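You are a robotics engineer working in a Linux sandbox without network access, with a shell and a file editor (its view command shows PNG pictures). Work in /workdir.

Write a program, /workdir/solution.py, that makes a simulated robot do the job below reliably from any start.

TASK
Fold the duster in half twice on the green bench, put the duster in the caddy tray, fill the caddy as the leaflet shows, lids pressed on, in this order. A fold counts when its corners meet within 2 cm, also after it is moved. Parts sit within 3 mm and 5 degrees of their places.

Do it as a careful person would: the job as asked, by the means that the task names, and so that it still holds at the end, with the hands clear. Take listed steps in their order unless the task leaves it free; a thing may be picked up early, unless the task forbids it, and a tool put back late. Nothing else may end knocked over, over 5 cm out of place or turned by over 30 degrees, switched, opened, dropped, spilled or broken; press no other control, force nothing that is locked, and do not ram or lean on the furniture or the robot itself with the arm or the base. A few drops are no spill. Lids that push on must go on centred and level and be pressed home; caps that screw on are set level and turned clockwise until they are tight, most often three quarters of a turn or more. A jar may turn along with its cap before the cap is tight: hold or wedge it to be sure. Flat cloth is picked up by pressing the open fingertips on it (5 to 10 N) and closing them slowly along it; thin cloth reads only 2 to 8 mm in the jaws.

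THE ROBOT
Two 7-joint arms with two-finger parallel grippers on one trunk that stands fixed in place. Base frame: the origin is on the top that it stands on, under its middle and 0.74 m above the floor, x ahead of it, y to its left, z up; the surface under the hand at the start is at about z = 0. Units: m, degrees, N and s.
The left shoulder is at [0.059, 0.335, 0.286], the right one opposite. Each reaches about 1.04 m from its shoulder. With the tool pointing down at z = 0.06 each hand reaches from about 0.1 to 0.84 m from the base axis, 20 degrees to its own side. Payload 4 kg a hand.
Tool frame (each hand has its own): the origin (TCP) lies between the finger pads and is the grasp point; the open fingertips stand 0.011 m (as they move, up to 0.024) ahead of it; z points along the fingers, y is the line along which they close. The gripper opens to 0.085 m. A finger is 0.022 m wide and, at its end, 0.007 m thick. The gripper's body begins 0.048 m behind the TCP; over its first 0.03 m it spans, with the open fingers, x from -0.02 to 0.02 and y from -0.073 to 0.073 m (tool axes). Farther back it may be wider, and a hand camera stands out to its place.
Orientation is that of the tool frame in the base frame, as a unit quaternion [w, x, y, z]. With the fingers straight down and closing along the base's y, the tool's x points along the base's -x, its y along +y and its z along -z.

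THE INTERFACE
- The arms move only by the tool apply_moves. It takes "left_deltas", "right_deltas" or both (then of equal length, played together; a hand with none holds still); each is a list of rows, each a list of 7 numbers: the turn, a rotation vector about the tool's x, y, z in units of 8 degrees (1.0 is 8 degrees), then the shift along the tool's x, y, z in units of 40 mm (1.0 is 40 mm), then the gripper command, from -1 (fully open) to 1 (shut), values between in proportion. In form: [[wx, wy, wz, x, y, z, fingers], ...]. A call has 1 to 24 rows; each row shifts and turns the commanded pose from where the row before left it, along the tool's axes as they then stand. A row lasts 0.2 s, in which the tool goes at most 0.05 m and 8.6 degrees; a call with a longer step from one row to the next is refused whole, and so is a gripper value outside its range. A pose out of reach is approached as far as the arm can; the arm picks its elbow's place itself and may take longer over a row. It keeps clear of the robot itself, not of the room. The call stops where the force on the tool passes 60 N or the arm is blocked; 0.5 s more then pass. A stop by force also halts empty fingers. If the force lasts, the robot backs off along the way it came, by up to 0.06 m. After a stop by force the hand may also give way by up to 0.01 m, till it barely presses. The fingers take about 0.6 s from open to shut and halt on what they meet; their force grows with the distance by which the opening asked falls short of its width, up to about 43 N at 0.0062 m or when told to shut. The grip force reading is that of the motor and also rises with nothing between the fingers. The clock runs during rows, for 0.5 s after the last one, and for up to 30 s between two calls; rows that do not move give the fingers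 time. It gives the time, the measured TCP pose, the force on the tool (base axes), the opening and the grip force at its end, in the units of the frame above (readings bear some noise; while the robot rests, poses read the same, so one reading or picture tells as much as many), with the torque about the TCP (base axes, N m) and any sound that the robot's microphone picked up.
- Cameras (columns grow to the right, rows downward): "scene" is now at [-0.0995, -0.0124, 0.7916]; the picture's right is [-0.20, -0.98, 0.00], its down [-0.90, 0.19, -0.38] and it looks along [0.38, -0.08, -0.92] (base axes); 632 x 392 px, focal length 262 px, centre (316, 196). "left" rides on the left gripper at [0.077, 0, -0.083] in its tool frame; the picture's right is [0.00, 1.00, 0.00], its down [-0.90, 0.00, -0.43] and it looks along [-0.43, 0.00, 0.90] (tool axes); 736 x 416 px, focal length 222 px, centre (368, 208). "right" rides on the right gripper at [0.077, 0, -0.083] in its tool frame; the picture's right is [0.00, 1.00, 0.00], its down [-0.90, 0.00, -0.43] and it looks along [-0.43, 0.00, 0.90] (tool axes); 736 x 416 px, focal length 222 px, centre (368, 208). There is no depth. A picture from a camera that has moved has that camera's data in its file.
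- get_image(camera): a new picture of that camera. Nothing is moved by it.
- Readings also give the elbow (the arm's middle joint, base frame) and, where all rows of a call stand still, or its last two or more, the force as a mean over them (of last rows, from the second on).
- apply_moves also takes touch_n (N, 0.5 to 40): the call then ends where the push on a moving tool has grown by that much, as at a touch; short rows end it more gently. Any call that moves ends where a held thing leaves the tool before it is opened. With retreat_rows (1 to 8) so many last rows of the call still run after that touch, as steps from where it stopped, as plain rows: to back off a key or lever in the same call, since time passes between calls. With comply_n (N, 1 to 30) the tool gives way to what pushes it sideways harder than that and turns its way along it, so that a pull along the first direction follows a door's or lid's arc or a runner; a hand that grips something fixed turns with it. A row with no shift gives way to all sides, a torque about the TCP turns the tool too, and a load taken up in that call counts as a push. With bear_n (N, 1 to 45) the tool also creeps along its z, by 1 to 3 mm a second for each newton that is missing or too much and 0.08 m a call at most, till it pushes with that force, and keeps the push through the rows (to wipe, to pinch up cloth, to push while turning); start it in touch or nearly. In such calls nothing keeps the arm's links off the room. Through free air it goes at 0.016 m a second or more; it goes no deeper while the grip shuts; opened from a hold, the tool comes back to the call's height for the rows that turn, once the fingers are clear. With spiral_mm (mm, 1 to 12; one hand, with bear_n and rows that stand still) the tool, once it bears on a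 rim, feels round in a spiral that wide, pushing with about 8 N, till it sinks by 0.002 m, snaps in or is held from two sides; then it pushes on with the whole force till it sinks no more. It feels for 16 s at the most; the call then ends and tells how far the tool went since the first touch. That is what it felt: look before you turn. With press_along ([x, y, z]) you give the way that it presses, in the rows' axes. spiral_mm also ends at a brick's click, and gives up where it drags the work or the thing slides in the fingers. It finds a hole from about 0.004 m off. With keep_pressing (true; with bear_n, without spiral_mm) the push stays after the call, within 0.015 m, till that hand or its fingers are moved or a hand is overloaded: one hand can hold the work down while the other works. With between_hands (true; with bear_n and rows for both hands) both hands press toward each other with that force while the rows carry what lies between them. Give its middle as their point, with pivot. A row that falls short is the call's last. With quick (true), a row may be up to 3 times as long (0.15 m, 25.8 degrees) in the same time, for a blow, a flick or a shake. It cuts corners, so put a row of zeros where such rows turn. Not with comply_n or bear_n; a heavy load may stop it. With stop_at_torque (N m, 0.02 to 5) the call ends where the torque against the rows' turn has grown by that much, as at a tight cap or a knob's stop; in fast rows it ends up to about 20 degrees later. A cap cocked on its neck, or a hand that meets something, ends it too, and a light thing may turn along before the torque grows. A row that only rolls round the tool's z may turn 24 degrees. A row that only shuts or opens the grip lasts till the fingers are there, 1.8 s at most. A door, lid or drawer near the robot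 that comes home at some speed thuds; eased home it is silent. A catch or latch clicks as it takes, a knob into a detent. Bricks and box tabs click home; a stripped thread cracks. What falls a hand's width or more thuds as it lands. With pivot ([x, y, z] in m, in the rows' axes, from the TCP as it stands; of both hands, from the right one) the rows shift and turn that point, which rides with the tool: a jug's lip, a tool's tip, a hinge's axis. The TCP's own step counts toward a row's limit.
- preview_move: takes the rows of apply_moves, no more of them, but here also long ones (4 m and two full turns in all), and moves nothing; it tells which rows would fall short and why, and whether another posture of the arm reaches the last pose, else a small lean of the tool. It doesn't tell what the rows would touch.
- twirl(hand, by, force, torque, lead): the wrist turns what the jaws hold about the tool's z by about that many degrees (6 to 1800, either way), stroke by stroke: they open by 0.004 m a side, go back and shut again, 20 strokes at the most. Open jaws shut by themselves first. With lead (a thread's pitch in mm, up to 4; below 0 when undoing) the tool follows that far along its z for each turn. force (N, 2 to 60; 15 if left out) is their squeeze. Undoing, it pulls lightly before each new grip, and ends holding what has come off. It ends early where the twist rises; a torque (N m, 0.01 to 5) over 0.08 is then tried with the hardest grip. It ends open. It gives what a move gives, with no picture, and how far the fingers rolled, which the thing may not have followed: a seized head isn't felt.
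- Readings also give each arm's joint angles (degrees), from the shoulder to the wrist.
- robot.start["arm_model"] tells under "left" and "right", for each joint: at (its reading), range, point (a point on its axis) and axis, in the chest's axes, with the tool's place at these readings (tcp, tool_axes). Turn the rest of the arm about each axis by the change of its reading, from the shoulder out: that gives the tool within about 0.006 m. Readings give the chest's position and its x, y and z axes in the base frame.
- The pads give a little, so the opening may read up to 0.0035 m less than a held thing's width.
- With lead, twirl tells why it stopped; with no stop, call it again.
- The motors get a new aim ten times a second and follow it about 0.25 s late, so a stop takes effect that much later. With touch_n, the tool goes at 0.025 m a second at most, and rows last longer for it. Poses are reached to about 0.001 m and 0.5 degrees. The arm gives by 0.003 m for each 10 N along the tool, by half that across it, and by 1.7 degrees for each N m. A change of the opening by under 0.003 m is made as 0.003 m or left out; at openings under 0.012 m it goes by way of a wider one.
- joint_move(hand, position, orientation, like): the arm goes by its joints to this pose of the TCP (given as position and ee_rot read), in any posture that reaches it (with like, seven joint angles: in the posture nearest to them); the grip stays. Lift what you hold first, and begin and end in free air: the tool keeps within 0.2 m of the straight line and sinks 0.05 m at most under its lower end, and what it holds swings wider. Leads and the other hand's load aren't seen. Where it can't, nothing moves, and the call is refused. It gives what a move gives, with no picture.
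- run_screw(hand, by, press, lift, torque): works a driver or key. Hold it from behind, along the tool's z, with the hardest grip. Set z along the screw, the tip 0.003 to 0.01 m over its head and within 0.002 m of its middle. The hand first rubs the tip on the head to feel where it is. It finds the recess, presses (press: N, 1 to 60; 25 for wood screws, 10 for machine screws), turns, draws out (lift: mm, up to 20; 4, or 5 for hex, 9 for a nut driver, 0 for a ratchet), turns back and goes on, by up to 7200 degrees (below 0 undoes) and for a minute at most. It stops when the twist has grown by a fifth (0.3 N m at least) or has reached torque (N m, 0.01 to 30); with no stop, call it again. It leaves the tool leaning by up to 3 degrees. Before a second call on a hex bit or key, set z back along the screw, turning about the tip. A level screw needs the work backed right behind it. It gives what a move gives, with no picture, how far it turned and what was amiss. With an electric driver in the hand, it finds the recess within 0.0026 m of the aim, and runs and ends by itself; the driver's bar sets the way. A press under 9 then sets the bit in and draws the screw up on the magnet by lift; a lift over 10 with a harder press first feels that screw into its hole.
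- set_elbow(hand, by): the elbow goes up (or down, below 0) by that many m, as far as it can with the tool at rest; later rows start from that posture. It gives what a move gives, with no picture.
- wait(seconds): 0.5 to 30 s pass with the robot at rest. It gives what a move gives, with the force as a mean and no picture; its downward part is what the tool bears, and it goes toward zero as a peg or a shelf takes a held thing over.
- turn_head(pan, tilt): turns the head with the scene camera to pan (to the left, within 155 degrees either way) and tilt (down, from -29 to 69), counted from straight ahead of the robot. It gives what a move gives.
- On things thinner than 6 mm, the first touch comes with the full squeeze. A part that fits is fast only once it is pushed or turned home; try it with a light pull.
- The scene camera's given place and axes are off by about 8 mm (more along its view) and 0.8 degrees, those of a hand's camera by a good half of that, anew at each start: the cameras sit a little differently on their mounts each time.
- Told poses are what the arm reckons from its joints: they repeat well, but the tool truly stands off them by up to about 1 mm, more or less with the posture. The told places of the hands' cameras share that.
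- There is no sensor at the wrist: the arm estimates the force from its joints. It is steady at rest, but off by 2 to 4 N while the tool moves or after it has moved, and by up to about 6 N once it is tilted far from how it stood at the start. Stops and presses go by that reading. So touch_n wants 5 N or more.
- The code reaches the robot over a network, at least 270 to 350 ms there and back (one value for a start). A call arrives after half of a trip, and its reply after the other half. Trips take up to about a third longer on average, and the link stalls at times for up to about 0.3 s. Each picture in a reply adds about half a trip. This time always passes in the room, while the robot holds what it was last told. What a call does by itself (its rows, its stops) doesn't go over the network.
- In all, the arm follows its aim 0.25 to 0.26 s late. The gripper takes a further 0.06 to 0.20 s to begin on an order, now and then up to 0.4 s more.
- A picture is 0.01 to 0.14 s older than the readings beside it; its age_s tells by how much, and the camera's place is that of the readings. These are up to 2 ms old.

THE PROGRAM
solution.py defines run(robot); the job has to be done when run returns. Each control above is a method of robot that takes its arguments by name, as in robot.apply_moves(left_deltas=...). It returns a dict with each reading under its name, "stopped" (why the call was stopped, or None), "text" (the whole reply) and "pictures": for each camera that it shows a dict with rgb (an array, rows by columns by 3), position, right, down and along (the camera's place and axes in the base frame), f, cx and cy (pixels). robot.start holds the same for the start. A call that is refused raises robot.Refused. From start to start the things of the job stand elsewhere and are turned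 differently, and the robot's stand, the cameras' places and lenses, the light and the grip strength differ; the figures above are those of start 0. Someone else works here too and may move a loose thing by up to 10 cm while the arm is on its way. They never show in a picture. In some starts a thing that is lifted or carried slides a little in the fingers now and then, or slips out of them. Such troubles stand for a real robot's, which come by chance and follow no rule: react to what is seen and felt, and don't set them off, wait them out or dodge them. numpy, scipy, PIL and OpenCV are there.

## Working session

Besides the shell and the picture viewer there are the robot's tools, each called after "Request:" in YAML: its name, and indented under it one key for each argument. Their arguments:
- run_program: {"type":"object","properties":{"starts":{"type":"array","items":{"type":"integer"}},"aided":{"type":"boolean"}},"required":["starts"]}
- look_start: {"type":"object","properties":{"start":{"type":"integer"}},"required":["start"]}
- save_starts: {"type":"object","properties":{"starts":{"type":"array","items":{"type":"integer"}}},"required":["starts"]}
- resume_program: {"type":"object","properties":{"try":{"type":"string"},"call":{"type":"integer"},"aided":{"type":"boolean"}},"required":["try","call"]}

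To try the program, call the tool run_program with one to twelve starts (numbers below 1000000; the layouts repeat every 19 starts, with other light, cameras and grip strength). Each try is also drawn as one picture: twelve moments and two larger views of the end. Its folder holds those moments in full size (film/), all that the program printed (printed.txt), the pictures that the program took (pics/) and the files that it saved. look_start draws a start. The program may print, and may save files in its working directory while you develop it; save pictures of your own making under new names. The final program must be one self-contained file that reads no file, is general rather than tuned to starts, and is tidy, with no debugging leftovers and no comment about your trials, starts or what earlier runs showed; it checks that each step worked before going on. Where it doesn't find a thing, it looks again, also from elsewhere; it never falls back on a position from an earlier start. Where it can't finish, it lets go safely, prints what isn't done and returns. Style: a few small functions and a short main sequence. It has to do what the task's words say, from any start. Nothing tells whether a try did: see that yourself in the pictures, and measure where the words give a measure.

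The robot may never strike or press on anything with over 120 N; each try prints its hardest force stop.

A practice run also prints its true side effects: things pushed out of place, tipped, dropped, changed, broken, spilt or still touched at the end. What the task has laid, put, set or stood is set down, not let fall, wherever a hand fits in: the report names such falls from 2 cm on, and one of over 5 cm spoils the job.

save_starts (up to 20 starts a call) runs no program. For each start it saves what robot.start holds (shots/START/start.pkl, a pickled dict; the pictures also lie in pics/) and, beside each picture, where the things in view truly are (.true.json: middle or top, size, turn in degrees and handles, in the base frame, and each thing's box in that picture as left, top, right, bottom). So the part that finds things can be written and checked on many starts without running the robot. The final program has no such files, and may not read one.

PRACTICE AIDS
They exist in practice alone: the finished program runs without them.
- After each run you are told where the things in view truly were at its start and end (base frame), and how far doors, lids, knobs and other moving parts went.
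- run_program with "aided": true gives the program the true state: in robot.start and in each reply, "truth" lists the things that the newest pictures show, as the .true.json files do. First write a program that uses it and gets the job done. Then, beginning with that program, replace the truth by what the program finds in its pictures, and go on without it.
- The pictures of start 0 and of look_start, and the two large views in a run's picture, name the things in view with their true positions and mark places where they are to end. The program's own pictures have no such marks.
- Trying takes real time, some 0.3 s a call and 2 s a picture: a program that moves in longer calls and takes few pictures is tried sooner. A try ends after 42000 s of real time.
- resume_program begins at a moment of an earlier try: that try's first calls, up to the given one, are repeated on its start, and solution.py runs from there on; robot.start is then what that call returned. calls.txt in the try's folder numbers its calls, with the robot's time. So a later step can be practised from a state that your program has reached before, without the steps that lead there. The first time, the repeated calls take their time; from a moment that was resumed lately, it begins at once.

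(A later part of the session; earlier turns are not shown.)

View /workdir/runs/035_start193/film.png

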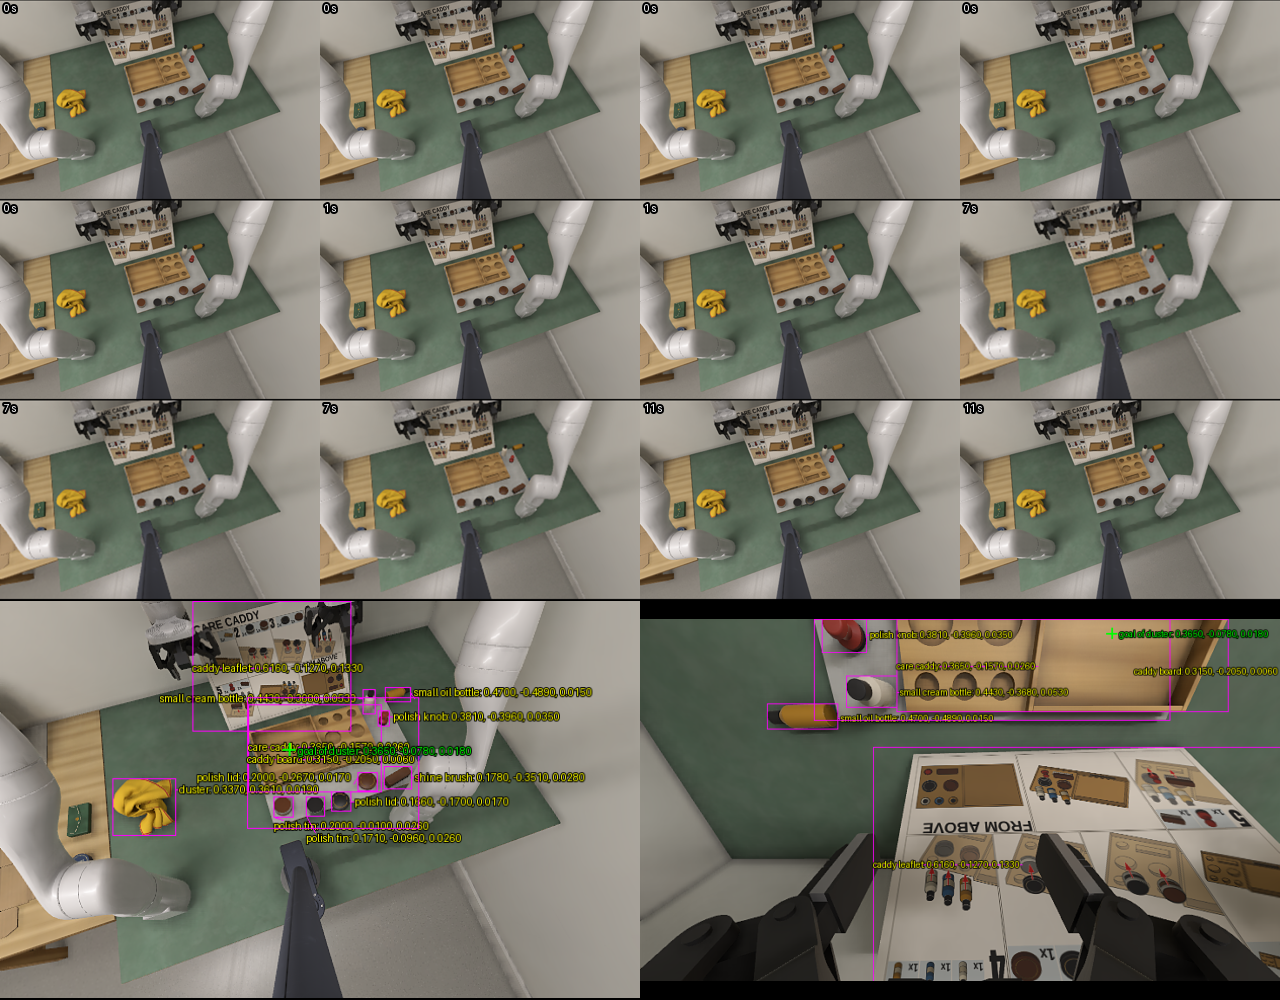

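```bash
cd /workdir; cat dev/devlib.py | head -60; cat dev/t_at.py; cat runs/035_start193/log.txt; python3 - <<'E'
import pickle
c=pickle.load(open('runs/035_start193/calls.pkl','rb'))
print(type(c),len(c))
for x in c[:8]:
    print(type(x), list(x.keys()) if isinstance(x,dict) else [type(y) for y in x])
E
```

```text
import pickle, time, sys
_T0=time.time()
_LOG=open('log.txt','w') if __name__!='__main__' else sys.stdout
def log(*a):
    print(f'[{time.time()-_T0:5.0f}]',*[np.round(x,4).tolist() if isinstance(x,(np.ndarray,np.floating,float)) else x for x in a],file=_LOG,flush=True)
class Spy:
    def __init__(s,robot):
        s._r=robot; s.start=robot.start; s.Refused=robot.Refused; s.n=0; s.truth=robot.start.get('truth'); s.f=open('calls.pkl','wb'); s.t=0
        pickle.dump(('start',{},{k:v for k,v in robot.start.items() if k!='pictures'}),s.f)
    def __getattr__(s,n):
        def f(**kw):
            s.n+=1
            r=getattr(s._r,n)(**kw)
            s.t=r.get('time_s',s.t)
            if 'truth' in r and r['pictures']: s.truth=r['truth']
            d={k:v for k,v in r.items() if k!='pictures'}; d['cams']={c:{k:v for k,v in p.items() if k!='rgb'} for c,p in r['pictures'].items()}
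            pickle.dump((n,kw,d),s.f); s.f.flush()
            if r.get('stopped') and 'as much' not in r['stopped']: log('  call',s.n,r['stopped'])
            for k,v in r.items():
                if 'sound' in k or 'heard' in k or 'out of reach' in k: log('  call',s.n,k,v)
            return r
        return f
def true_things(rig,name):
    T=rig.robot.truth; T=T['things'] if isinstance(T,dict) else T
    return [t for t in T if t['name']==name]
def true_duster(rig,cam='scene',tag=''):
    rig.robot.get_image(camera=cam); t=true_things(rig,'duster')
    if t:
        C=np.array(t[0]['own_corners']); log(tag,'call',rig.robot.n,'t',rig.robot.t,'duster',t[0]['own_corners'],t[0]['lies_open'],t[0]['top_z']); return C
def info(rig,h,tag=''):
    L=rig.state; log(tag,h,'call',rig.robot.n,'t',L['time_s'],'p',L[h+'_position'],'F',L[h+'_wrist_force'],'w',L[h+'_grip_width'],'g',L[h+'_gripper_force'],'J',L[h+'_joint angles'])
# t_at.py RUN cols S:call ... : top views at these VIEW calls
import sys; sys.path.insert(0,'/workdir/dev')
from t_top import *
out=[]
for arg in sys.argv[3:]:
    s,cs=arg.split(':'); r=Rec(ns,f'runs/{sys.argv[1]}_start{s}')
    for n in map(int,cs.split(',')):
        I=[i for i,x in enumerate(r.shots) if x['cam']=='left' and x['call']<=n][-2:]
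        P=[r.pic(i) for i in I]; d=[t for t in r.shots[I[-1]]['truth'] if t['name']=='duster'][0]
        V=TopView(P,d['centre']); out.append(show(V,P[1:],d['own_corners'],text=f'{s}/{n}'))
cv2.imwrite('v/a.png',grid(out,int(sys.argv[2])))
[    7] END the left arm has no clear way to [0.4  0.35 0.2 ]
<class 'tuple'> 3
<class 'str'> [<class 'str'>, <class 'str'>, <class 'str'>, <class 'str'>, <class 'str'>]
<class 'dict'> []
<class 'dict'> ['stopped', 'text', 'time_s', 'left_position', 'left_ee_rot', 'left_wrist_force', 'left_ft_torque', 'left_grip_width', 'left_gripper_force', 'left_joint angles', 'left_elbow', 'right_position', 'right_ee_rot', 'right_wrist_force', 'right_ft_torque', 'right_grip_width', 'right_gripper_force', 'right_joint angles', 'right_elbow', 'chest position', 'chest axes', 'head pan, tilt', 'truth', 'arm_model']
```

```bash
cd /workdir; cat dev/rec.py; cat dev/t_dry.py | head -90
```

```text
# recorded pictures of a run, as Picture objects
import sys,glob,json,pickle,cv2,numpy as np; sys.path.insert(0,'/workdir/dev')
from off import load_src
from mont import mont
def calls(run):
    f=open(run+'/calls.pkl','rb'); out=[]
    try:
        while True: out.append(pickle.load(f))
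    except (EOFError,pickle.UnpicklingError): return out
class Stub:
    def __init__(s,start): s.start=start
class Rec:
    def __init__(s,ns,run):
        s.ns=ns; s.run=run; s.calls=calls(run); st=s.calls[0][2]; st.setdefault('arm_model',pickle.load(open('/workdir/shots/0/start.pkl','rb'))['arm_model']); s.rig=ns['Rig'](Stub(st)); s.shots=[]; files=sorted(f for f in glob.glob(run+'/pics/*.png') if '/000_' not in f); files=files[len(files)-sum(c[0]=='get_image' for c in s.calls):]; k=0; state=st; s.truth={}
        for i,(n,kw,d) in enumerate(s.calls):
            if 'left_position' in d: state=d
            t=d.get('truth') or []; t=t['things'] if isinstance(t,dict) else t
            for x in t:
                if 'centre' in x: s.truth.setdefault((x['name'],tuple(x['centre'])),x)
            if n=='get_image': s.shots.append(dict(cam=kw['camera'],file=files[k],state=state,meta=d['cams'][kw['camera']],truth=t,call=i)); k+=1
    def pic(s,i):
        x=s.shots[i]; s.rig.state=x['state']; return s.ns['picture_of'](s.rig,x['cam'],dict(x['meta'],rgb=cv2.imread(x['file'])[:,:,::-1]))
    def pics(s,cam): return [s.pic(i) for i,x in enumerate(s.shots) if x['cam']==cam]
    def true(s,name): return [t for t in s.truth.values() if t['name']==name]
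def bgr(p,scale=1):
    im=np.clip(p.rgb[:,:,::-1]*170,0,255).astype(np.uint8)
    return cv2.resize(im,None,fx=scale,fy=scale,interpolation=cv2.INTER_CUBIC) if scale!=1 else im.copy()
def dots(im,px,col,scale=1,r=1):
    for u,v in (np.asarray(px).reshape(-1,2)+.5)*scale-.5:
        if -50<u<9000 and -50<v<9000: cv2.circle(im,(int(round(u*4)),int(round(v*4))),r*4,col,-1,cv2.LINE_AA if r>1 else 8,2)
def draw(ns,im,p,shape,frame,col=(255,0,255),scale=1,r=1):
    e=shape.edges(ns['apply'](np.linalg.inv(frame),p.camera[:3,3]))[0]; dots(im,p.project(ns['apply'](frame,e)),col,scale,r)
PAL={'green':(60,120,60),'grey':(170,170,170),'wood':(70,130,190),'amber':(0,140,255),'yellow':(0,255,255),'blue':(255,80,0),'cream':(230,255,255),'red':(0,0,255),'brown':(30,50,110),'black':(0,0,0),'metal':(255,200,200),'gold':(0,200,200)}
def classes(ns,p): 
    im=(np.einsum('chw,ck->hwk',p.chances,np.array([PAL.get(c,(0,0,0)) for c in ns['COLOURS']],np.float32))+(1-p.chance(*[c for c in ns['COLOURS'] if c in PAL]))[...,None]*[255,0,255]).clip(0,255).astype(np.uint8); return im
def calibrated(ns,s,run=None,hands=('right',)):
    r=Rec(ns,run or f'runs/013_start{s}'); rig=r.rig; rig.room=ns['find_room']([r.pic(0)]); out={}
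    for h in hands:
        I=[i for i,x in enumerate(r.shots) if x['cam']==h]
        if not run: I=I[:1]+I[2:] if h=='right' else I[1:4]
        P=[];T=[]
        for i in I: P.append(r.pic(i)); T.append(rig.tool(h))
        ns['calibrate'](rig,h,P,T,.02 if h=='right' else .002); out[h]=P
    return r,out
import os,sys,time; sys.path.insert(0,'/workdir/dev')
from off import *; from truth_tab import truth
import cv2
for s in map(int,sys.argv[1:]):
    ns=load_src('/workdir/dev/notes.py','/workdir/dev/why.py',*os.environ.get('EXTRA','').split()); globals().update({k:v for k,v in ns.items() if k[:2]!='__'})
    f=Fake(ns,s); f.truth=None; T=truth(s); c=level([t for t in T if t['name']=='care caddy'][0]['centre']); L=[t for t in T if t['name']=='caddy leaflet'][0]['centre'][1]-c[1]
    rig=Rig(f); f.rig=rig; rig.folded=False; rig.room=Room(pose(c),pose(c),(L-.225,L+.225)); cy=c[1]
    W=lambda h:max(rig.state[h+'_grip_width'],.004); rig.width=W
    def rect(x,y,a,b,ang=5): return np.array([x,cy+y,.002])+np.array([[a,b,0],[-a,b,0],[-a,-b,0],[a,-b,0]])/2@turn(Z,ang).T
    d=[t for t in T if t['name']=='duster'][0]['centre']; S={'poly':rect(d[0],d[1]-cy,.09,.16,20)}
    def look(rig,h):
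        tool=rig.tool(h); cam=tool@pose(CAMERA,np.transpose([[0,1,0],unit([-.9,0,-.43]),unit([-.43,0,.9])]))
        p=Picture(np.zeros((416,736,3),np.float32)+np.float32([.5,.58,.5]),cam,222,np.array([367.5,207.5]),np.pad(np.ones((412,732),np.uint8),2)); Q=S['poly']; m=Q.mean(0)
        for ins,col in ((0,(1.15,.92,.25)),(.002,(.85,.27,.2)),(.007,(1.15,.92,.25))):
            R=Q+unit(m-Q)*ins+(ins>.005)*S.get('closed',0*X)*.008; R=np.concatenate([np.linspace(a,b,30) for a,b in zip(R,np.roll(R,1,0))]); R=R[(R-cam[:3,3])@cam[:3,2]>.02]
            cv2.fillPoly(p.rgb,[(p.project(R)*8).astype(np.int32)],col,8,3)
        for piece in hand_hulls(W(h)): cv2.fillConvexPoly(p.free,cv2.convexHull(p.project(apply(tool,piece)).clip(-9000,9000).astype(np.int32)),0)
        return p
    ns['look']=look
    rig.glide({h:[pose(level(rig.tool(h)[:3,3],.24),downward())] for h in HANDS}); rig.travel('left',pose(c+[-.02,.5,.2],downward(0,-15)))
    stand_back(rig,-.3); [view(rig,'left',p) for p in SURVEY['left']]; m=np.array([.39,cy+.5,0]); rig.travel('left',pose(m+[0,-.06,.25],downward(200,-15)))
    out=[]; ns['log']=lambda *a:out.append(a[-1] if len(a)>1 else a[0][4:]) if a[0][:3]=='ACT' else print('WHY',out[-2:],*[np.round(x,3) if isinstance(x,(float,np.ndarray)) else x for x in a]) if os.environ.get('WHY') and ('dies at row' in a or 'swing' in a[0] or 'IK' in str(a)) else None
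    def case(name,poly,closed=0*X,stuck=False,flat=True,reset=False):
        if os.environ.get('ONLY') and name not in os.environ['ONLY'].split(): return
        if 'EX' in ns: ns['EX']['n']=0
        S.update(poly=poly,closed=closed); t=f.t; out.append('| '+name)
        try:
            V=overview(rig,poly.mean(0))
            if reset: V.__dict__['layers']=None
            if not flat: V.__dict__['middle_line']=None
            advance(rig,V,2*stuck if stuck else int(reset),True)
        except Trouble as e: out.append('!'+str(e))
        out.append(f'{f.t-t:.0f}s')
    L2=rect(.383,min(.4,.243-cy)+.042,.288,.144,45); L4=rect((c[0]+.39)/2-.06,.315,.144,.144,88)
    case('hang',rect(d[0],d[1]-cy,.12,.16,20),stuck=True)
    case('near',rect(.5,.43,.24,.18,8)); case('far',rect(.43,.455,.288,.288),flat=False,closed=-X)
    case('f1far',rect(.535,.46,.288,.288)); case('f1',rect(.43,.445,.288,.288))
    case('r2',L2,heading(-45),reset=True); case('f2',L2,heading(-45))
    case('r4',L4,1.4*heading(-47),reset=True); case('h4',L4,1.4*heading(-47),reset=True,stuck=True); case('stow',L4,1.4*heading(-47))
    case('tray',rect(c[0],.079,.144,.144,0)+.02*Z,reset=True); case('kite',rect(.42,.42,.16,.16,45),1.4*X,reset=True)
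    print(s,c[:2].round(2),*out)
```

```bash
cd /workdir; cat dev/why.py; cat > dev/t_193.py <<'E'
import sys; sys.path.insert(0,'/workdir/dev')
from rec import *
ns=load_src('/workdir/dev/notes.py'); globals().update({k:v for k,v in ns.items() if k[:2]!='__'})
r=Rec(ns,'runs/035_start193'); rig=r.rig
caddy=search_station([r.pic(0)], (0.42, -0.1, 0), 0.3, 0.012); print(caddy[:3,3]); rig.room=Room(caddy,caddy); rig.parts=leaflet_parts()
for k in (0,3):
    rig.state=r.calls[k][2]
    for h in HANDS:
        q=rig.joints(h)[None]; c,rad=rig.body(h,q)
        print(k,h,rig.tool(h)[:3,3].round(3),np.degrees(q).round(),'clear',rig.clearance(h,q).round(3),'room',rig.gaps(c,rad).round(3),np.argmin(rig.room.distance(c)-rad),'own',rig.own_gaps(c,rad).round(3))
goal=pose(beside(rig, 0.4, 0.5) + 0.2 * Z, downward(0, -15))
g=rig.traces('left',rough_rows([goal,goal])[0])[0][:,0]; print(np.degrees(g).round()[:10])
q=rig.joints('left')
for G in g[:4]: print((rig.clearance('left',np.linspace(q,G,25))*1000).round())
E
python3 dev/t_193.py
```

```text
def why(rig,hand,frames):
    arm=rig.arms[hand]
    for k,f in enumerate(frames):
        q=arm.postures(f)
        if not len(q): log('  frame',k,'no IK'); continue
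        centres,radii=rig.body(hand,q); other=HANDS[hand=='left']
        o,orad=rig.body(other,rig.joints(other)[None])
        room=(rig.room.distance(centres)-radii); 
        D=norm(centres[:,:,None]-o[0][None,None])-radii[None,:,None]-orad[None,None]
        i=np.argmax(np.minimum(rig.clearance(hand,q),arm.slack(q)/300))
        a,b=np.unravel_index(D[i].argmin(),D[i].shape)
        log('  frame',k,f[:3,3],'n',len(q),'clear',rig.clearance(hand,q)[i],'slack',arm.slack(q)[i],'room',room[i].min(),int(room[i].argmin()),'other',D[i].min(),int(a),int(b),centres[i,a],o[0,b],np.degrees(q[i]).round())
_travel=Rig.travel
def _tr(self,hand,*frames,**k):
    try: return _travel(self,hand,*frames,**k)
    except Trouble:
        why(self,hand,frames); raise
Rig.travel=_tr
def why_trace(rig,h,rows,alone):
    arm=rig.arms[h]; q=arm.postures(rows[0])
    if not len(q): return log('  ',h,'no IK at start')
    alive=np.ones(len(q),bool)
    for k,f in enumerate(rows):
        m,reached=arm.solve(f,q,6); cl=rig.clearance(h,m,alone); sl=arm.slack(m); jump=np.abs(m-q).max(1)
        ok=alive&reached&(cl>-.002)&(sl>0)&(jump<.45)
        if not ok.any():
            i=np.flatnonzero(alive)[np.argmax(np.minimum(cl,sl/300)[alive])]; c,r=rig.body(h,m[i][None]); room=rig.room.distance(c[0])-r
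            return log('  ',h,'dies at row',k,'of',len(rows),f[:3,3],'alive',alive.sum(),'reached',reached[i],'clear',cl[i],'room',room.min(),int(room.argmin()),'slack',sl[i],'jump',jump[i],np.degrees(m[i]).round())
        alive,q=ok,m
    log('  ',h,'ok',alive.sum())
_pp=Rig.paired_postures
def _ppw(self,paths):
    r=_pp(self,paths)
    if not r:
        for h,rows in zip(HANDS,rough_rows(*(paths[h] for h in HANDS))): why_trace(self,h,rows,HANDS)
    return r
Rig.paired_postures=_ppw
def here_why(rig):
    for h in HANDS:
        q=rig.joints(h)[None]; c,r=rig.body(h,q); room=rig.room.distance(c[0])-r
        log('  HERE',h,np.degrees(q[0]).round(),'clear',rig.clearance(h,q)[0],'room',room.min(),int(room.argmin()),c[0,room.argmin()],'own',rig.own_gaps(c,r)[0],'slack',rig.arms[h].slack(q)[0])
_why=why
def why(rig,*a): here_why(rig); _why(rig,*a)
_sr=Rig.swing_route
def _srw(self,hand,q,goals):
    r=_sr(self,hand,q,goals)
    if not r and len(goals): log('  no swing',hand,np.degrees(goals[0]).round(),self.clearance(hand,np.linspace(q,goals[0],12)).round(3)); here_why(self)
    return r
Rig.swing_route=_srw
[ 0.36  -0.148  0.   ]
0 left [0.535 0.093 0.23 ] [[ 11.  37. -28.  74.  17.  74. 141.]] clear [0.008] room [0.008] 9 own [0.247]
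0 right [ 0.526 -0.267  0.26 ] [[-24.  34. -54.  83.  28.  77. 148.]] clear [0.001] room [0.001] 9 own [0.227]
3 left [0.535 0.093 0.24 ] [[ 11.  36. -29.  73.  17.  75. 141.]] clear [0.003] room [0.003] 9 own [0.244]
3 right [ 0.526 -0.266  0.24 ] [[-24.  35. -54.  85.  29.  74. 148.]] clear [0.007] room [0.007] 9 own [0.23]
[[ -44.   38.  -65.  100.   29.   79.  150.]
 [ -43.   37.  -63.  100.   29.   79.  151.]
 [ -42.   36.  -61.  100.   27.   78.  153.]
 [ -40.   34.  -57.  100.   25.   77.  155.]
 [  46.   48.   88.  103.  142.  -89.   52.]
 [ -39.   33.  -54.  100.   23.   76.  157.]
 [ -38.   32.  -53.  100.   23.   76.  158.]
 [ -38.   32.  -52.  100.   22.   76.  158.]
 [  40.   35.   67.  103.  -26.   78. -145.]
 [  41.   35.   68.  103.  -26.   79. -144.]]
[ 3.  5.  6.  6.  6.  7.  8.  5.  1. -1. -0.  2.  5.  7. 10. 13. 17. 22.
 29. 31. 35. 40. 45. 51. 55.]
[ 3.  5.  6.  6.  6.  7.  8.  5.  0. -2. -1.  1.  4.  6.  9. 12. 16. 21.
 28. 30. 34. 39. 44. 51. 55.]
[ 3.  4.  5.  6.  7.  7.  8.  4. -1. -3. -2.  0.  3.  5.  8. 11. 15. 20.
 26. 29. 32. 37. 43. 49. 55.]
[ 3.  4.  5.  5.  6.  7.  7.  3. -2. -4. -4. -1.  1.  4.  6.  9. 13. 18.
 23. 26. 30. 35. 41. 47. 54.]
```

```bash
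cd /workdir; grep -n "SURVEY" src/55_parts.py | head; sed -n '/^SURVEY/,/^$/p' src/55_parts.py; sed -n '/^def view/,/^$/p' src/55_parts.py; cat > dev/t_startup.py <<'E'
import os,sys,time; sys.path.insert(0,'/workdir/dev')
from off import *; from truth_tab import truth
for s in map(int,sys.argv[1:]):
    ns=load_src('/workdir/dev/notes.py'); globals().update({k:v for k,v in ns.items() if k[:2]!='__'}); ns['look']=lambda *a:None
    T=truth(s); c=level([t for t in T if t['name']=='care caddy'][0]['centre']); out=[]
    for e in ([-.015,.012,0],[-.015,-.012,0],[.015,0,0]):
        f=Fake(ns,s); f.truth=None; rig=Rig(f); f.rig=rig; caddy=pose(c+e); rig.room=Room(caddy,caddy); t=time.time()
        try:
            c0=[rig.clearance(h,rig.joints(h)[None])[0] for h in HANDS]; q0={h:rig.joints(h) for h in HANDS}
            rig.glide({h: [pose(np.minimum(level(rig.tool(h)[:3, 3], 0.24), (caddy[0, 3]+.02, 1, 1)), downward())] for h in HANDS})
            c1=[rig.clearance(h,np.linspace(q0[h],rig.joints(h),8),HANDS).min() for h in HANDS]; c2=[rig.clearance(h,rig.joints(h)[None])[0] for h in HANDS]
            rig.travel("left", pose(beside(rig, 0.4, 0.5) + 0.2 * Z, downward(0, -15)))
            [view(rig,'right',p) for p in SURVEY['right']]
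            out.append(mm(c0)+mm(c1)+mm(c2)+f'{f.t:.0f}s')
        except Trouble as x: out.append('!'+str(x))
    print(s,c[:2].round(2),*out,flush=True)
E
(python3 dev/t_startup.py 0 1 2 3 4 5 6 7 8 9 > /tmp/a.txt 2>&1 & python3 dev/t_startup.py 10 11 12 13 14 15 16 17 18 > /tmp/b.txt 2>&1; wait; cat /tmp/a.txt /tmp/b.txt | cut -c1-200)
```

```text
0 [ 0.42 -0.11] [4,27][4,26][51,85]25s [4,27][4,26][51,85]25s [14,57][14,56][65,104]24s
1 [ 0.36 -0.16] [6,34][6,34][47,59]22s [6,34][6,34][47,59]22s [18,40][18,40][49,60]21s
   !! call 1 right clear -0.012 slack 8.7 reached True [108. -29.  92. 112.  31.  70. 153.] [ 0.392 -0.376  0.24 ]
   !! call 1 right clear -0.012 slack 8.7 reached True [108. -29.  92. 112.  31.  70. 153.] [ 0.392 -0.376  0.24 ]
2 [ 0.42 -0.21] [19,-15][19,-15][51,66]22s [19,-15][19,-15][51,66]23s [30,15][30,15][53,79]22s
   !! call 8 right clear -0.005 slack 3.2 reached True [101.  31. 111. 135. -33.  61.  30.] [ 0.27  -0.245  0.18 ]
3 [ 0.36 -0.16] [-11,-9][-11,-9][48,58]22s [-11,-9][-11,-9][48,58]21s [2,9][2,9][49,70]21s
4 [ 0.42 -0.16] [15,8][15,8][50,51]34s [15,8][15,8][50,51]34s [26,15][26,15][52,53]34s
5 [ 0.42 -0.21] [-8,8][-8,8][46,51]31s [-8,8][-8,8][46,51]31s [-6,17][-6,17][51,53]30s
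6 [ 0.42 -0.21] [48,31][48,31][72,51]33s [48,31][48,31][72,51]33s [67,44][67,44][87,59]33s
7 [ 0.42 -0.11] [4,33][4,31][54,89]25s [4,33][4,31][54,89]25s [17,63][17,61][69,108]25s
8 [ 0.42 -0.21] [9,24][9,24][72,60]22s [9,24][9,24][72,60]22s [37,26][37,26][88,62]22s
9 [ 0.36 -0.16] [7,31][7,29][46,87]54s [7,31][7,29][46,87]50s [21,61][21,59][49,95]51s
   !! call 1 left clear -0.004 slack 24.3 reached True [-40.  28. -73. 104.  29.  69. 139.] [0.42  0.264 0.24 ]
   !! call 1 left clear -0.013 slack 24.3 reached True [-40.  28. -73. 104.  29.  69. 139.] [0.42  0.264 0.24 ]
10 [ 0.42 -0.11] [-8,-3][-8,-3][54,57]20s [-20,-3][-20,-3][54,57]20s [6,-1][6,-1][56,59]19s
11 [ 0.36 -0.16] [15,4][15,3][46,73]51s [15,4][15,3][46,73]47s [34,34][34,32][49,88]48s
   !! call 1 left clear -0.003 slack 22.4 reached True [ 28.  28. -21.  84.  11.  70. 129.] [0.42  0.009 0.24 ]
   !! call 1 left clear -0.003 slack 22.4 reached True [ 28.  28. -21.  84.  11.  70. 129.] [0.42  0.009 0.24 ]
12 [ 0.42 -0.21] [-4,6][-4,6][51,73]23s [-4,6][-4,6][51,73]23s [-4,36][-4,35][54,89]23s
13 [ 0.42 -0.11] [16,-2][16,-2][50,53]22s [16,-2][16,-2][50,53]21s [24,7][24,7][59,55]21s
14 [ 0.42 -0.21] [24,4][22,4][51,61]22s [24,4][22,4][51,61]20s [33,13][33,13][53,65]21s
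15 [ 0.42 -0.21] [12,9][12,9][75,75]22s [12,9][12,9][75,75]22s [41,38][41,38][92,91]22s
16 [ 0.42 -0.11] [-1,24][-1,22][51,83]25s [-1,24][-1,22][51,83]25s [10,54][10,52][66,102]25s
17 [ 0.36 -0.16] [14,24][14,23][45,83]54s [14,24][14,23][45,83]50s [34,54][34,53][49,102]51s
   !! call 1 left clear -0.006 slack 27.2 reached True [  8.  24. -36.  93.  15.  67. 132.] [0.42  0.093 0.24 ]
   !! call 1 left clear -0.006 slack 27.2 reached True [  8.  24. -36.  93.  15.  67. 132.] [0.42  0.093 0.24 ]
18 [ 0.42 -0.16] [-8,10][-8,10][49,57]22s [-8,10][-8,10][49,57]22s [-3,12][-3,12][52,59]22s
```

```bash
cd /workdir; cat dev/ed.py; python3 - <<'E'
import sys; sys.path.insert(0,'dev')
from ed import sub
sub('90_main','''    rig.glide({h: [pose(level(rig.tool(h)[:3, 3], 0.24), downward())] for h in HANDS})
''','''    clear_of_shelf = (caddy[0, 3] + 0.02, 1, 1)
    rig.glide({h: [pose(np.minimum(level(rig.tool(h)[:3, 3], 0.24), clear_of_shelf), downward())] for h in HANDS})
''')
E
python3 dev/seq.py 034 | cut -c1-420; cat dev/t_next.py; cat dev/views.py
```

```text
def sub(p,*pairs):
    p=p if '/' in p else [f for f in __import__('glob').glob('/workdir/src/*.py') if p in f][0]
    s=open(p).read()
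    for a,b in zip(pairs[::2],pairs[1::2]):
        assert s.count(a)==1,(p,a,s.count(a)); s=s.replace(a,b)
    open(p,'w').write(s)
202 33:.21 d 47:.45 s15-[48,48] 72:.8 S+[32,32] 97:.88-hhh nh s16-[64,23] 124:.89-hhh S-[40,52] 150:.86hhhh 174:L2g[7,12] 207:g68 d 222:g64 s8-[60,68] 254:.25 H[36] 269:.33 d 283:.39 d 298:.39 s9-[36,40] 327:.6
206 29:.2 d 43:.41 s12-[48,32] 70:.82hhh- S+[36,20] 94:.86hhhh 118:.61 s12-[27,40] 146:.69 na s15+[44,40] 175:.58 nh s14-[40,40] 201:.78 nh d 216:.81-hhh na nh na s22+[24,20] 248:.83hhhh 274:.55 nh d 289:.56 nh s9-[32,36] !slip 315:.17 d 330:.17
208 30:.2 d 45:.39 s9-[43,43] 72:.62 d 87:.87-h- s18-[43,27] 114:.76 s21+[19,19] 140:.73 S+[35,32] 166:.85-hh- nh d 181:.93-hh- nh d 196:.89-hh- s23-[32,41] 222:.8 nh s21+[41,27] 249:.85h-hh s24-[43,57] 274:.78 nh s21+[35,35] 301:.81h-hh s24-[51,43] 325:.82h-hh
221 35:.21 d 49:.45 s16-[43,31] 76:.79 S+[31,29] 102:.8 s20-[19,31] 129:.82hhh S-[29,48] 156:.72 S+[41,31] 181:.89hhhh S-[41,24] 205:.85hhhh 229:L2g[4,4] 262:L4g14 281:L4g16
225 30:.2 d 45:.4 s12-[41,36] 72:.79 S+[79,36] 96:.79 S+[36,43] 122:.88hhhh S-[41,48] 146:.83hhhh 172:L2g[5,7] 205:L4g26 225:L4g28
227 29:.2 d 44:.41 s11-[24,20] 71:.81hhh- S+[24,24] 96:.84hhhh S-[32,36] 120:.85hhhh 146:L2g[5,4] 179:L4g20 198:L4g17
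240 33:.21 d 48:.45 s16-[56,56] 74:.78 s21+[27,24] 100:.79 S+[36,24] 126:.88hhh s20-[20,20] 153:.89hhhh 177:.51 nh d 192:.52 S-[44,36] 216:.46 H[48] 232:.37 d 247:.4 s7-[56,24] 278:.41 H[20] 294:.43 d 309:.61
244 32:.2 d 47:.46 s12-[27,63] 73:.72 S+[24,24] 98:.83hhhh- s23-[63,24] 123:.87hhhh 147:L2g[9,4] 180:L4g35 199:L4g23
246 30:.2 d 44:.43 s12-[59,24] !slip 73:.2 d 88:.21 H[63] 105:.33 d 120:.46 d 135:.64 s9-[38,38] 163:.61 S-[18,66] 189:.86hh- S+[24,49] 215:.82hhhh S-[49,24] 240:.83hhhh 264:L2g[7,5] regripl 305:g36 d 320:g36
259 35:.21 d 50:.44 s15-[43,51] 77:.79 s15+[35,55] 104:.8 S-[55,43] 129:.82hhh S+[23,70] 154:.86hhh s23-[23,51] 179:.9hhh nh s22+[47,20] 206:.84hhh S-[23,23] 231:.81hhh na s24+[43,23] 256:.88hhhh 280:.58 s10-[20,74] 308:.56 s15+[23,51] 334:.56 H[23] 350:.39
263 29:.2 d 44:.46 s13-[22,33] 69:.9hhhh 93:L2g[6,5] 126:L4g16 145:L4g12
265 33:.2 d 47:.23 d 62:.3 d 77:.31 nh s10-[19,36] 104:.61 s12-[24,53] 131:.68 s18+[24,19] 157:.64 S-[76,24] 184:.8 S+[32,24] 208:.87hhh s22-[29,24] 233:.88hhh nh s22+[32,24] 259:.86hhh s22-[32,40] 284:.88hhh nh s22+[19,32] 311:.84-hhhh nh s23-[36,19] 337:.85-hhh
# t_next.py RUN... : what the policy would do at each recorded view
from cached import *
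last=None
for key,V,C,o in cached(*sys.argv[1:]):
    s=key.split(':')[1]
    if s!=last: print(); print(s,end=' '); last=s
    h=sum(c.hemmed for c in V.corners)
    if V.layers: a=f'L{V.layers}'
    elif V.middle_line is not None and h>=4: a='F'
    else:
        p=edge_pairs(V,True); a='d'
        if p:
            l,r=p[0]; line=l.point-r.point; w=np.cross(line,l.sides_by(-line)[1])[2]
            a=('S' if l.hemmed and r.hemmed else 's')+f'{norm(line)*100:.0f}'+('+' if w>0 else '-')+f'@{bearing(line):.0f}'
        if V.middle_line is not None: a='f'+a
    print(key.split(':')[2]+':'+a,end=' ')
# calibrated overviews of recorded runs, cached: for key,P,d in views('029','030')
import sys,re,os; sys.path.insert(0,'/workdir/dev')
from t_top import *
def pair(r,n):
    I=[i for i,x in enumerate(r.shots) if x['cam']=='left' and x['call']<=n][-2:]
    d=[t for t in r.shots[I[-1]]['truth'] or [] if t['name']=='duster']
    return [r.pic(i) for i in I],(d[0] if d else None)
def opened(run):
    r=Rec(ns,run); L=open(run+'/log.txt').read(); v=np.array(eval(re.search(r'calibrate left (\[.*?\])',L)[1]))/1000
    i=[i for i,x in enumerate(r.shots) if x['cam']=='left'][0]; p=r.pic(i)
    r.rig.mount['left']=pose(apply(r.rig.tool('left'),CAMERA)-p.camera[:3,3]),nudge(v[3:])
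    return r,L
def centre(P,d): return d['centre'] if d else TopView(P,P[1].camera[:3,3]*[1,1,0]).middle
def views(*runs):
    for run in sorted(sum([glob.glob(f'/workdir/runs/{x}_start*') for x in runs],[])):
        if "calibrate left" not in open(run+"/log.txt").read(): continue
        r,L=opened(run)
        for n in map(int,re.findall(r'VIEW (\d+)',L)):
            P,d=pair(r,n); yield f"{run.split('start')[1]}/{n}",P,d
if __name__=='__main__':   # views.py RUN cols scale S:calls
    out=[]
    for arg in sys.argv[4:]:
        s,cs=arg.split(':'); r,L=opened(f'runs/{sys.argv[1]}_start{s}')
        for n in map(int,cs.split(',')):
            P,d=pair(r,n); V=TopView(P,centre(P,d)); out.append(show(V,P[1:],d and d['own_corners'],text=f'{s}/{n}'))
    k=float(sys.argv[3]); cv2.imwrite('v/a.png',cv2.resize(grid(out,int(sys.argv[2])),None,fx=k,fy=k,interpolation=cv2.INTER_AREA))
```

```bash
cd /workdir; cat > dev/t_f5.py <<'E'
# t_f5.py RUN... : inner minus outer flap length, front and back, before / pinched / hung
import sys,re,glob,numpy as np; sys.path.insert(0,'/workdir/dev')
from rec import calls
from scipy.spatial.transform import Rotation as R
def corners(c,n):
    for k in range(n,0,-1):
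        t=[x for x in (c[k][2].get('truth') or []) if x['name']=='duster'] if c[k][0]=='get_image' else None
        if t: return np.array(t[0]['own_corners'])
def state(c,n):
    while 'left_position' not in c[n][2]: n-=1
    return c[n][2]
for run in sys.argv[1:]:
  for d in sorted(glob.glob(f'/workdir/runs/{run}_start*')):
    seg=re.split(r'VIEW ',open(d+'/log.txt').read()); c=None
    for a,b in zip(seg[1:],seg[2:]):
        if ' L 2 ' in a.split('\n')[0] and ' laid ' in a and ' pinched ' in a:
            c=c or calls(d); g=(re.search(r'GAP (\S+)',b) or re.search(r'open (\S+)',b))[1]
            n0=int(a.split()[0]); m=re.search(r'pinched (\d+) (\[.*?\])',a); n1=int(m[1]); n2=int(re.search(r'hung (?:[ABC] )?(\d+)',a)[1])
            C0,C1,C2=(corners(c,n) for n in(n0,n1,n2)); s=state(c,n1); L,Rr=np.array(s['left_position']),np.array(s['right_position'])
            line=(L-Rr)*[1,1,0]; line/=np.linalg.norm(line); u=np.cross(line,[0,0,1])
            o=np.argsort(C0@u); back,front=o[:2],o[2:]; back,front=(p[np.argsort(-C0[p,2])] for p in(back,front))
            f=lambda C,v,p:round((C[p[1]]-C[p[0]])@v*1000)
            w,x,y,z=s['left_ee_rot']; M=R.from_quat([x,y,z,w]).as_matrix(); roll=np.degrees(np.arcsin(M[2,1]*np.sign(M[:,1]@u)))
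            print(d.split('/')[-1].replace('_start',':'),f'{front[0]}{front[1]}{back[0]}{back[1]}','front',f(C0,u,front),f(C1,u,front),f(C2,[0,0,-1],front),'back',f(C0,-u,back),f(C1,-u,back),f(C2,[0,0,-1],back),'across',f(C0,line,front),f(C0,line,back),m[2],f'roll {roll:.1f}','->',g,'regrip'*('regrip' in a))
E
python3 dev/t_f5.py 029 030 031 032 033 034 035
```

```text
029:38 1203 front 4 7 4 back -4 0 6 across 1 -1 [0.0045, 0.0032] roll 0.2 -> 17 
029:39 1203 front 1 1 6 back -1 4 33 across -1 -1 [0.0057, 0.0052] roll -0.0 -> 37 
029:41 1203 front 4 4 3 back -2 -1 5 across 5 -1 [0.0043, 0.0048] roll 0.2 -> 13 
029:45 1203 front 1 5 4 back -1 -2 7 across 1 -1 [0.004, 0.0027] roll 0.1 -> 15 
029:46 1203 front 4 6 3 back -4 -2 7 across -3 2 [0.0052, 0.0032] roll 0.2 -> 14 
029:47 1203 front 4 4 6 back -3 -2 8 across 1 0 [0.0057, 0.0032] roll -0.2 -> 17 
029:48 1203 front 11 9 12 back 4 10 21 across -1 -2 [0.0068, 0.0056] roll 0.3 -> 25 
029:49 1203 front 4 4 3 back -4 -4 5 across -1 1 [0.0053, 0.0047] roll 0.2 -> 18 
029:51 1203 front 6 8 12 back -4 -1 4 across -1 3 [0.0068, 0.0032] roll 0.5 -> 20 
029:54 1203 front 18 19 16 back -4 -3 4 across 9 -3 [0.0044, 0.0048] roll 0.1 -> 50 
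029:56 1203 front 32 32 30 back 0 0 8 across 13 0 [0.0065, 0.0047] roll 0.3 -> 18 
030:57 1203 front 5 6 7 back -6 -3 6 across -1 -1 [0.0056, 0.0037] roll 0.1 -> 15 
030:59 1203 front 4 4 2 back -5 -4 4 across 2 -2 [0.0052, 0.0031] roll 0.1 -> 14 
030:60 3021 front 3 14 17 back -2 13 20 across -3 -1 [0.0038, 0.0032] roll -0.1 -> 31 regrip
030:63 1203 front 2 4 3 back -4 -3 5 across -1 -1 [0.0055, 0.006] roll 0.4 -> 14 
030:64 1203 front 4 6 3 back -5 -2 4 across -2 -1 [0.0053, 0.0044] roll 0.0 -> 12 
030:64 1203 front -4 2 34 back -24 -15 28 across 8 -35 [0.0068, 0.0065] roll 0.3 -> 0.29 regrip
030:65 1203 front 4 4 3 back -2 0 6 across -3 -2 [0.0046, 0.0063] roll -0.2 -> 12 
030:73 3021 front 0 0 2 back -2 -2 4 across -1 -2 [0.0065, 0.0027] roll 0.1 -> 15 
030:75 1203 front 7 21 23 back -3 -1 8 across -6 -3 [0.0041, 0.0051] roll 0.0 -> 55 
033:130 1203 front 6 5 2 back -8 -4 3 across 0 1 [0.0039, 0.0048] roll 0.1 -> 11 
033:145 0312 front 2 -5 -21 back -6 -1 -12 across -1 32 [0.0076, 0.0024] roll -0.3 -> 42 
033:149 1203 front 9 10 13 back -9 -9 5 across -7 -3 [0.0073, 0.0036] roll 0.5 -> 20 
033:151 1203 front 7 8 9 back -8 -6 1 across -3 3 [0.004, 0.0027] roll 0.2 -> 19 
033:183 3201 front 5 -4 -15 back -4 -16 -29 across 8 9 [0.0075, 0.0041] roll 0.3 -> 29 regrip
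033:183 3021 front 2 15 45 back 1 8 31 across -2 -1 [0.0104, 0.0035] roll -0.0 -> 0.32 regrip
033:77 1203 front 3 3 3 back -4 -1 6 across 1 -1 [0.0048, 0.0032] roll 0.1 -> 12 
033:80 1203 front 3 4 5 back -1 -1 8 across 1 0 [0.0056, 0.0032] roll -0.2 -> 14 
033:81 1203 front 5 5 2 back -5 -3 5 across 1 -1 [0.004, 0.006] roll 0.2 -> 15 
034:202 3021 front 11 13 33 back -5 -2 29 across -4 2 [0.0036, 0.0036] roll 0.1 -> 68 
034:221 3021 front 2 2 2 back -2 -1 7 across 1 -4 [0.0043, 0.0031] roll 0.3 -> 14 
034:225 2310 front -6 -1 6 back 3 11 12 across -2 -4 [0.0043, 0.0036] roll -0.1 -> 26 
034:227 1203 front 1 4 5 back 3 3 8 across -3 3 [0.0048, 0.0032] roll -0.3 -> 20 
034:244 1203 front 6 5 8 back -3 -3 7 across -6 -1 [0.006, 0.0033] roll -0.2 -> 35 
034:246 3201 front 5 8 10 back -1 12 35 across -2 -6 [0.0088, 0.0046] roll 0.5 -> 36 regrip
034:263 1203 front 4 4 4 back -5 -4 4 across 4 -1 [0.0044, 0.0041] roll 0.0 -> 16 
035:190 1203 front 4 16 16 back -6 -6 1 across -3 0 [0.0053, 0.006] roll -0.1 -> 31 
035:191 1203 front 3 7 2 back -1 -1 5 across -3 2 [0.0053, 0.0032] roll 0.4 -> 14 
035:194 1203 front 6 11 6 back -3 -3 3 across -1 0 [0.0054, 0.0044] roll -0.1 -> 14 
035:195 1203 front 6 12 29 back -4 -3 4 across 4 1 [0.0044, 0.0044] roll 0.1 -> 62 
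035:196 1203 front 3 7 16 back 0 -1 4 across -2 -1 [0.0045, 0.0036] roll 0.3 -> 25 
035:197 1203 front 2 4 30 back -4 -3 3 across 1 -6 [0.0043, 0.004] roll 0.1 -> 49 
035:198 1203 front 5 17 18 back -4 -1 0 across -5 -1 [0.0041, 0.0037] roll -0.2 -> 42 
035:200 1203 front 5 7 1 back -4 -3 2 across -2 -4 [0.0044, 0.0059] roll -0.1 -> 15 
035:201 1203 front 8 9 18 back -6 -3 2 across -3 12 [0.01, 0.0035] roll -0.3 -> 23 
035:203 1203 front 1 14 17 back -2 0 19 across 0 -2 [0.0044, 0.0036] roll 0.0 -> 29 
```

```bash
cd /workdir; python3 dev/views.py 034 4 0.62 202:33,47,72,97 225:30,45,72,96 227:29,44,71,96 && cp v/a.png v/b.png; python3 dev/views.py 035 4 0.62 191:32,47 195:30,45; python3 - <<'E'
import cv2,numpy as np
a,b=cv2.imread('/workdir/v/b.png'),cv2.imread('/workdir/v/a.png'); cv2.imwrite('/workdir/v/a.png',np.vstack([a,b[:,:a.shape[1]]])); print(a.shape,b.shape)
E
```

```text
(707, 942, 3) (236, 942, 3)
```

View /workdir/v/a.png

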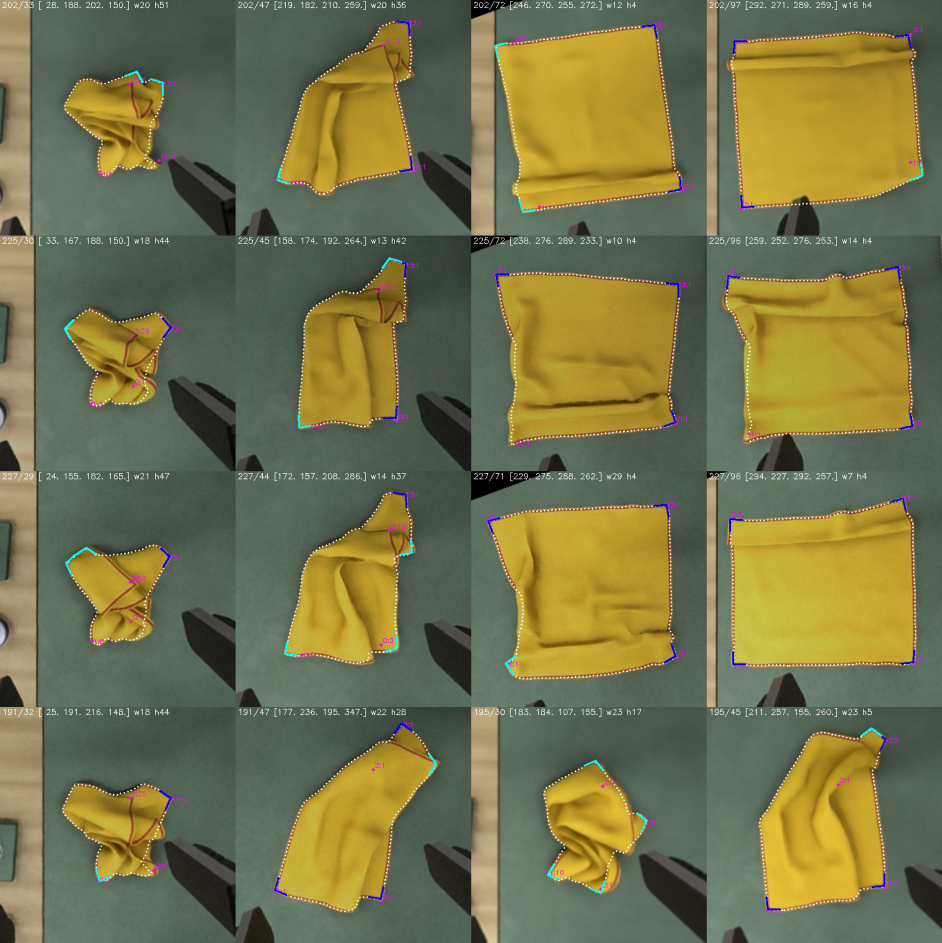

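```bash
cd /workdir/dev; python3 t_next.py 034 > /tmp/before.txt; cd ..; python3 - <<'E'
import sys; sys.path.insert(0,'dev')
from ed import sub
sub('85_cloth','''    ends, pairs = [c for c in view.corners if c.hemmed], []
''','''    ends, pairs = [c for c in view.corners if c.hemmed], []
    least = 35 if fussy and view.area > 0.6 * SIDE ** 2 else -10    # spreading it sideways as well would crease it both ways
''','and -10 < bearing(line) < 150','and least < bearing(line) < 150')
E
cd dev; python3 t_next.py 034 > /tmp/after.txt; paste -d'\n' /tmp/before.txt /tmp/after.txt | uniq | cut -c1-260
```

```text
202 33:d 47:s21-@96 72:S27+@9 97:S27-@3 124:S25-@8 150:F 174:L2 207:d 222:d 254:d 269:d 283:d 298:d 327:S24+@9 
202 33:d 47:s21-@96 72:s25+@97 97:s20-@95 124:s23+@99 150:F 174:L2 207:d 222:d 254:d 269:d 283:d 298:d 327:d 
206 29:d 43:s15-@95 70:S29+@94 94:F 118:s16-@134 146:S27-@6 175:S27-@3 201:fS26-@13 216:fS29+@83 248:F 274:s15+@142 289:s15+@116 315:d 330:d 
206 29:d 43:s15-@95 70:S29+@94 94:F 118:s16-@134 146:s20+@95 175:S27-@3 201:fd 216:fS29+@83 248:F 274:s15+@142 289:s15+@116 315:d 330:d 
208 30:d 45:s14-@94 72:d 87:s22-@92 114:S23+@-3 140:S25+@4 166:s25-@3 181:fs26-@15 196:fs27-@2 222:S25-@11 249:s28-@96 274:S24-@13 301:s28-@94 325:S27-@2 
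208 30:d 45:s14-@94 72:d 87:s22-@92 114:s27+@88 140:d 166:d 181:fd 196:fd 222:s25+@98 249:s28-@96 274:s25+@101 301:s28-@94 325:d 
221 35:d 49:s21-@96 76:S24+@-3 102:s24-@101 129:fS23-@10 156:S20+@96 181:F 205:F 229:L2 262:L4 281:d 
221 35:d 49:s21-@96 76:s25+@84 102:s24-@101 129:fd 156:S20+@96 181:F 205:F 229:L2 262:L4 281:d 
225 30:d 45:s14-@95 72:S29+@87 96:S26+@5 122:F 146:F 172:L2 205:L4 225:d 
225 30:d 45:s14-@95 72:S29+@87 96:d 122:F 146:F 172:L2 205:L4 225:d 
227 29:d 44:s16-@92 71:S29+@95 96:F 120:F 146:L2 179:L4 198:d 
240 33:d 48:s21-@96 74:s26+@88 100:S25+@5 126:s25-@95 153:F 177:s13+@136 192:s13+@138 216:d 232:d 247:d 278:d 294:d 309:s17+@100 
240 33:d 48:s21-@96 74:s26+@88 100:s22-@96 126:s25-@95 153:F 177:s13+@136 192:s13+@138 216:d 232:d 247:d 278:d 294:d 309:s17+@100 
244 32:d 47:s14-@101 73:S29+@70 98:F 123:F 147:L2 180:L4 199:d 
246 30:d 44:s17-@94 73:d 88:d 105:d 120:d 135:s15-@118 163:S25-@10 189:S25+@1 215:F 240:F 264:L2 305:d 320:d 
246 30:d 44:s17-@94 73:d 88:d 105:d 120:d 135:s15-@118 163:d 189:s25+@93 215:F 240:F 264:L2 305:d 320:d 
259 35:d 50:s20-@96 77:s19+@-4 104:S29-@90 129:fS29+@104 154:fs27-@92 179:fS26-@4 206:S28-@89 231:F 256:F 280:s15-@137 308:s19+@102 334:s23-@4 350:d 
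259 35:d 50:s20-@96 77:d 104:S29-@90 129:fS29+@104 154:fs27-@92 179:fd 206:S28-@89 231:F 256:F 280:s15-@137 308:s19+@102 334:s23-@4 350:d 
263 29:d 44:s15-@103 69:F 93:L2 126:L4 145:d 
265 33:d 47:d 62:d 77:d 104:s17-@92 131:s23+@98 157:S23-@8 184:S29+@88 208:s26-@90 233:fS25-@6 259:s26-@95 284:fS25-@7 311:F 337:fS25-@7 
265 33:d 47:d 62:d 77:d 104:s17-@92 131:s23+@98 157:s18-@94 184:S29+@88 208:s26-@90 233:fs26+@96 259:s26-@95 284:fs26+@96 311:F 337:fd 
```

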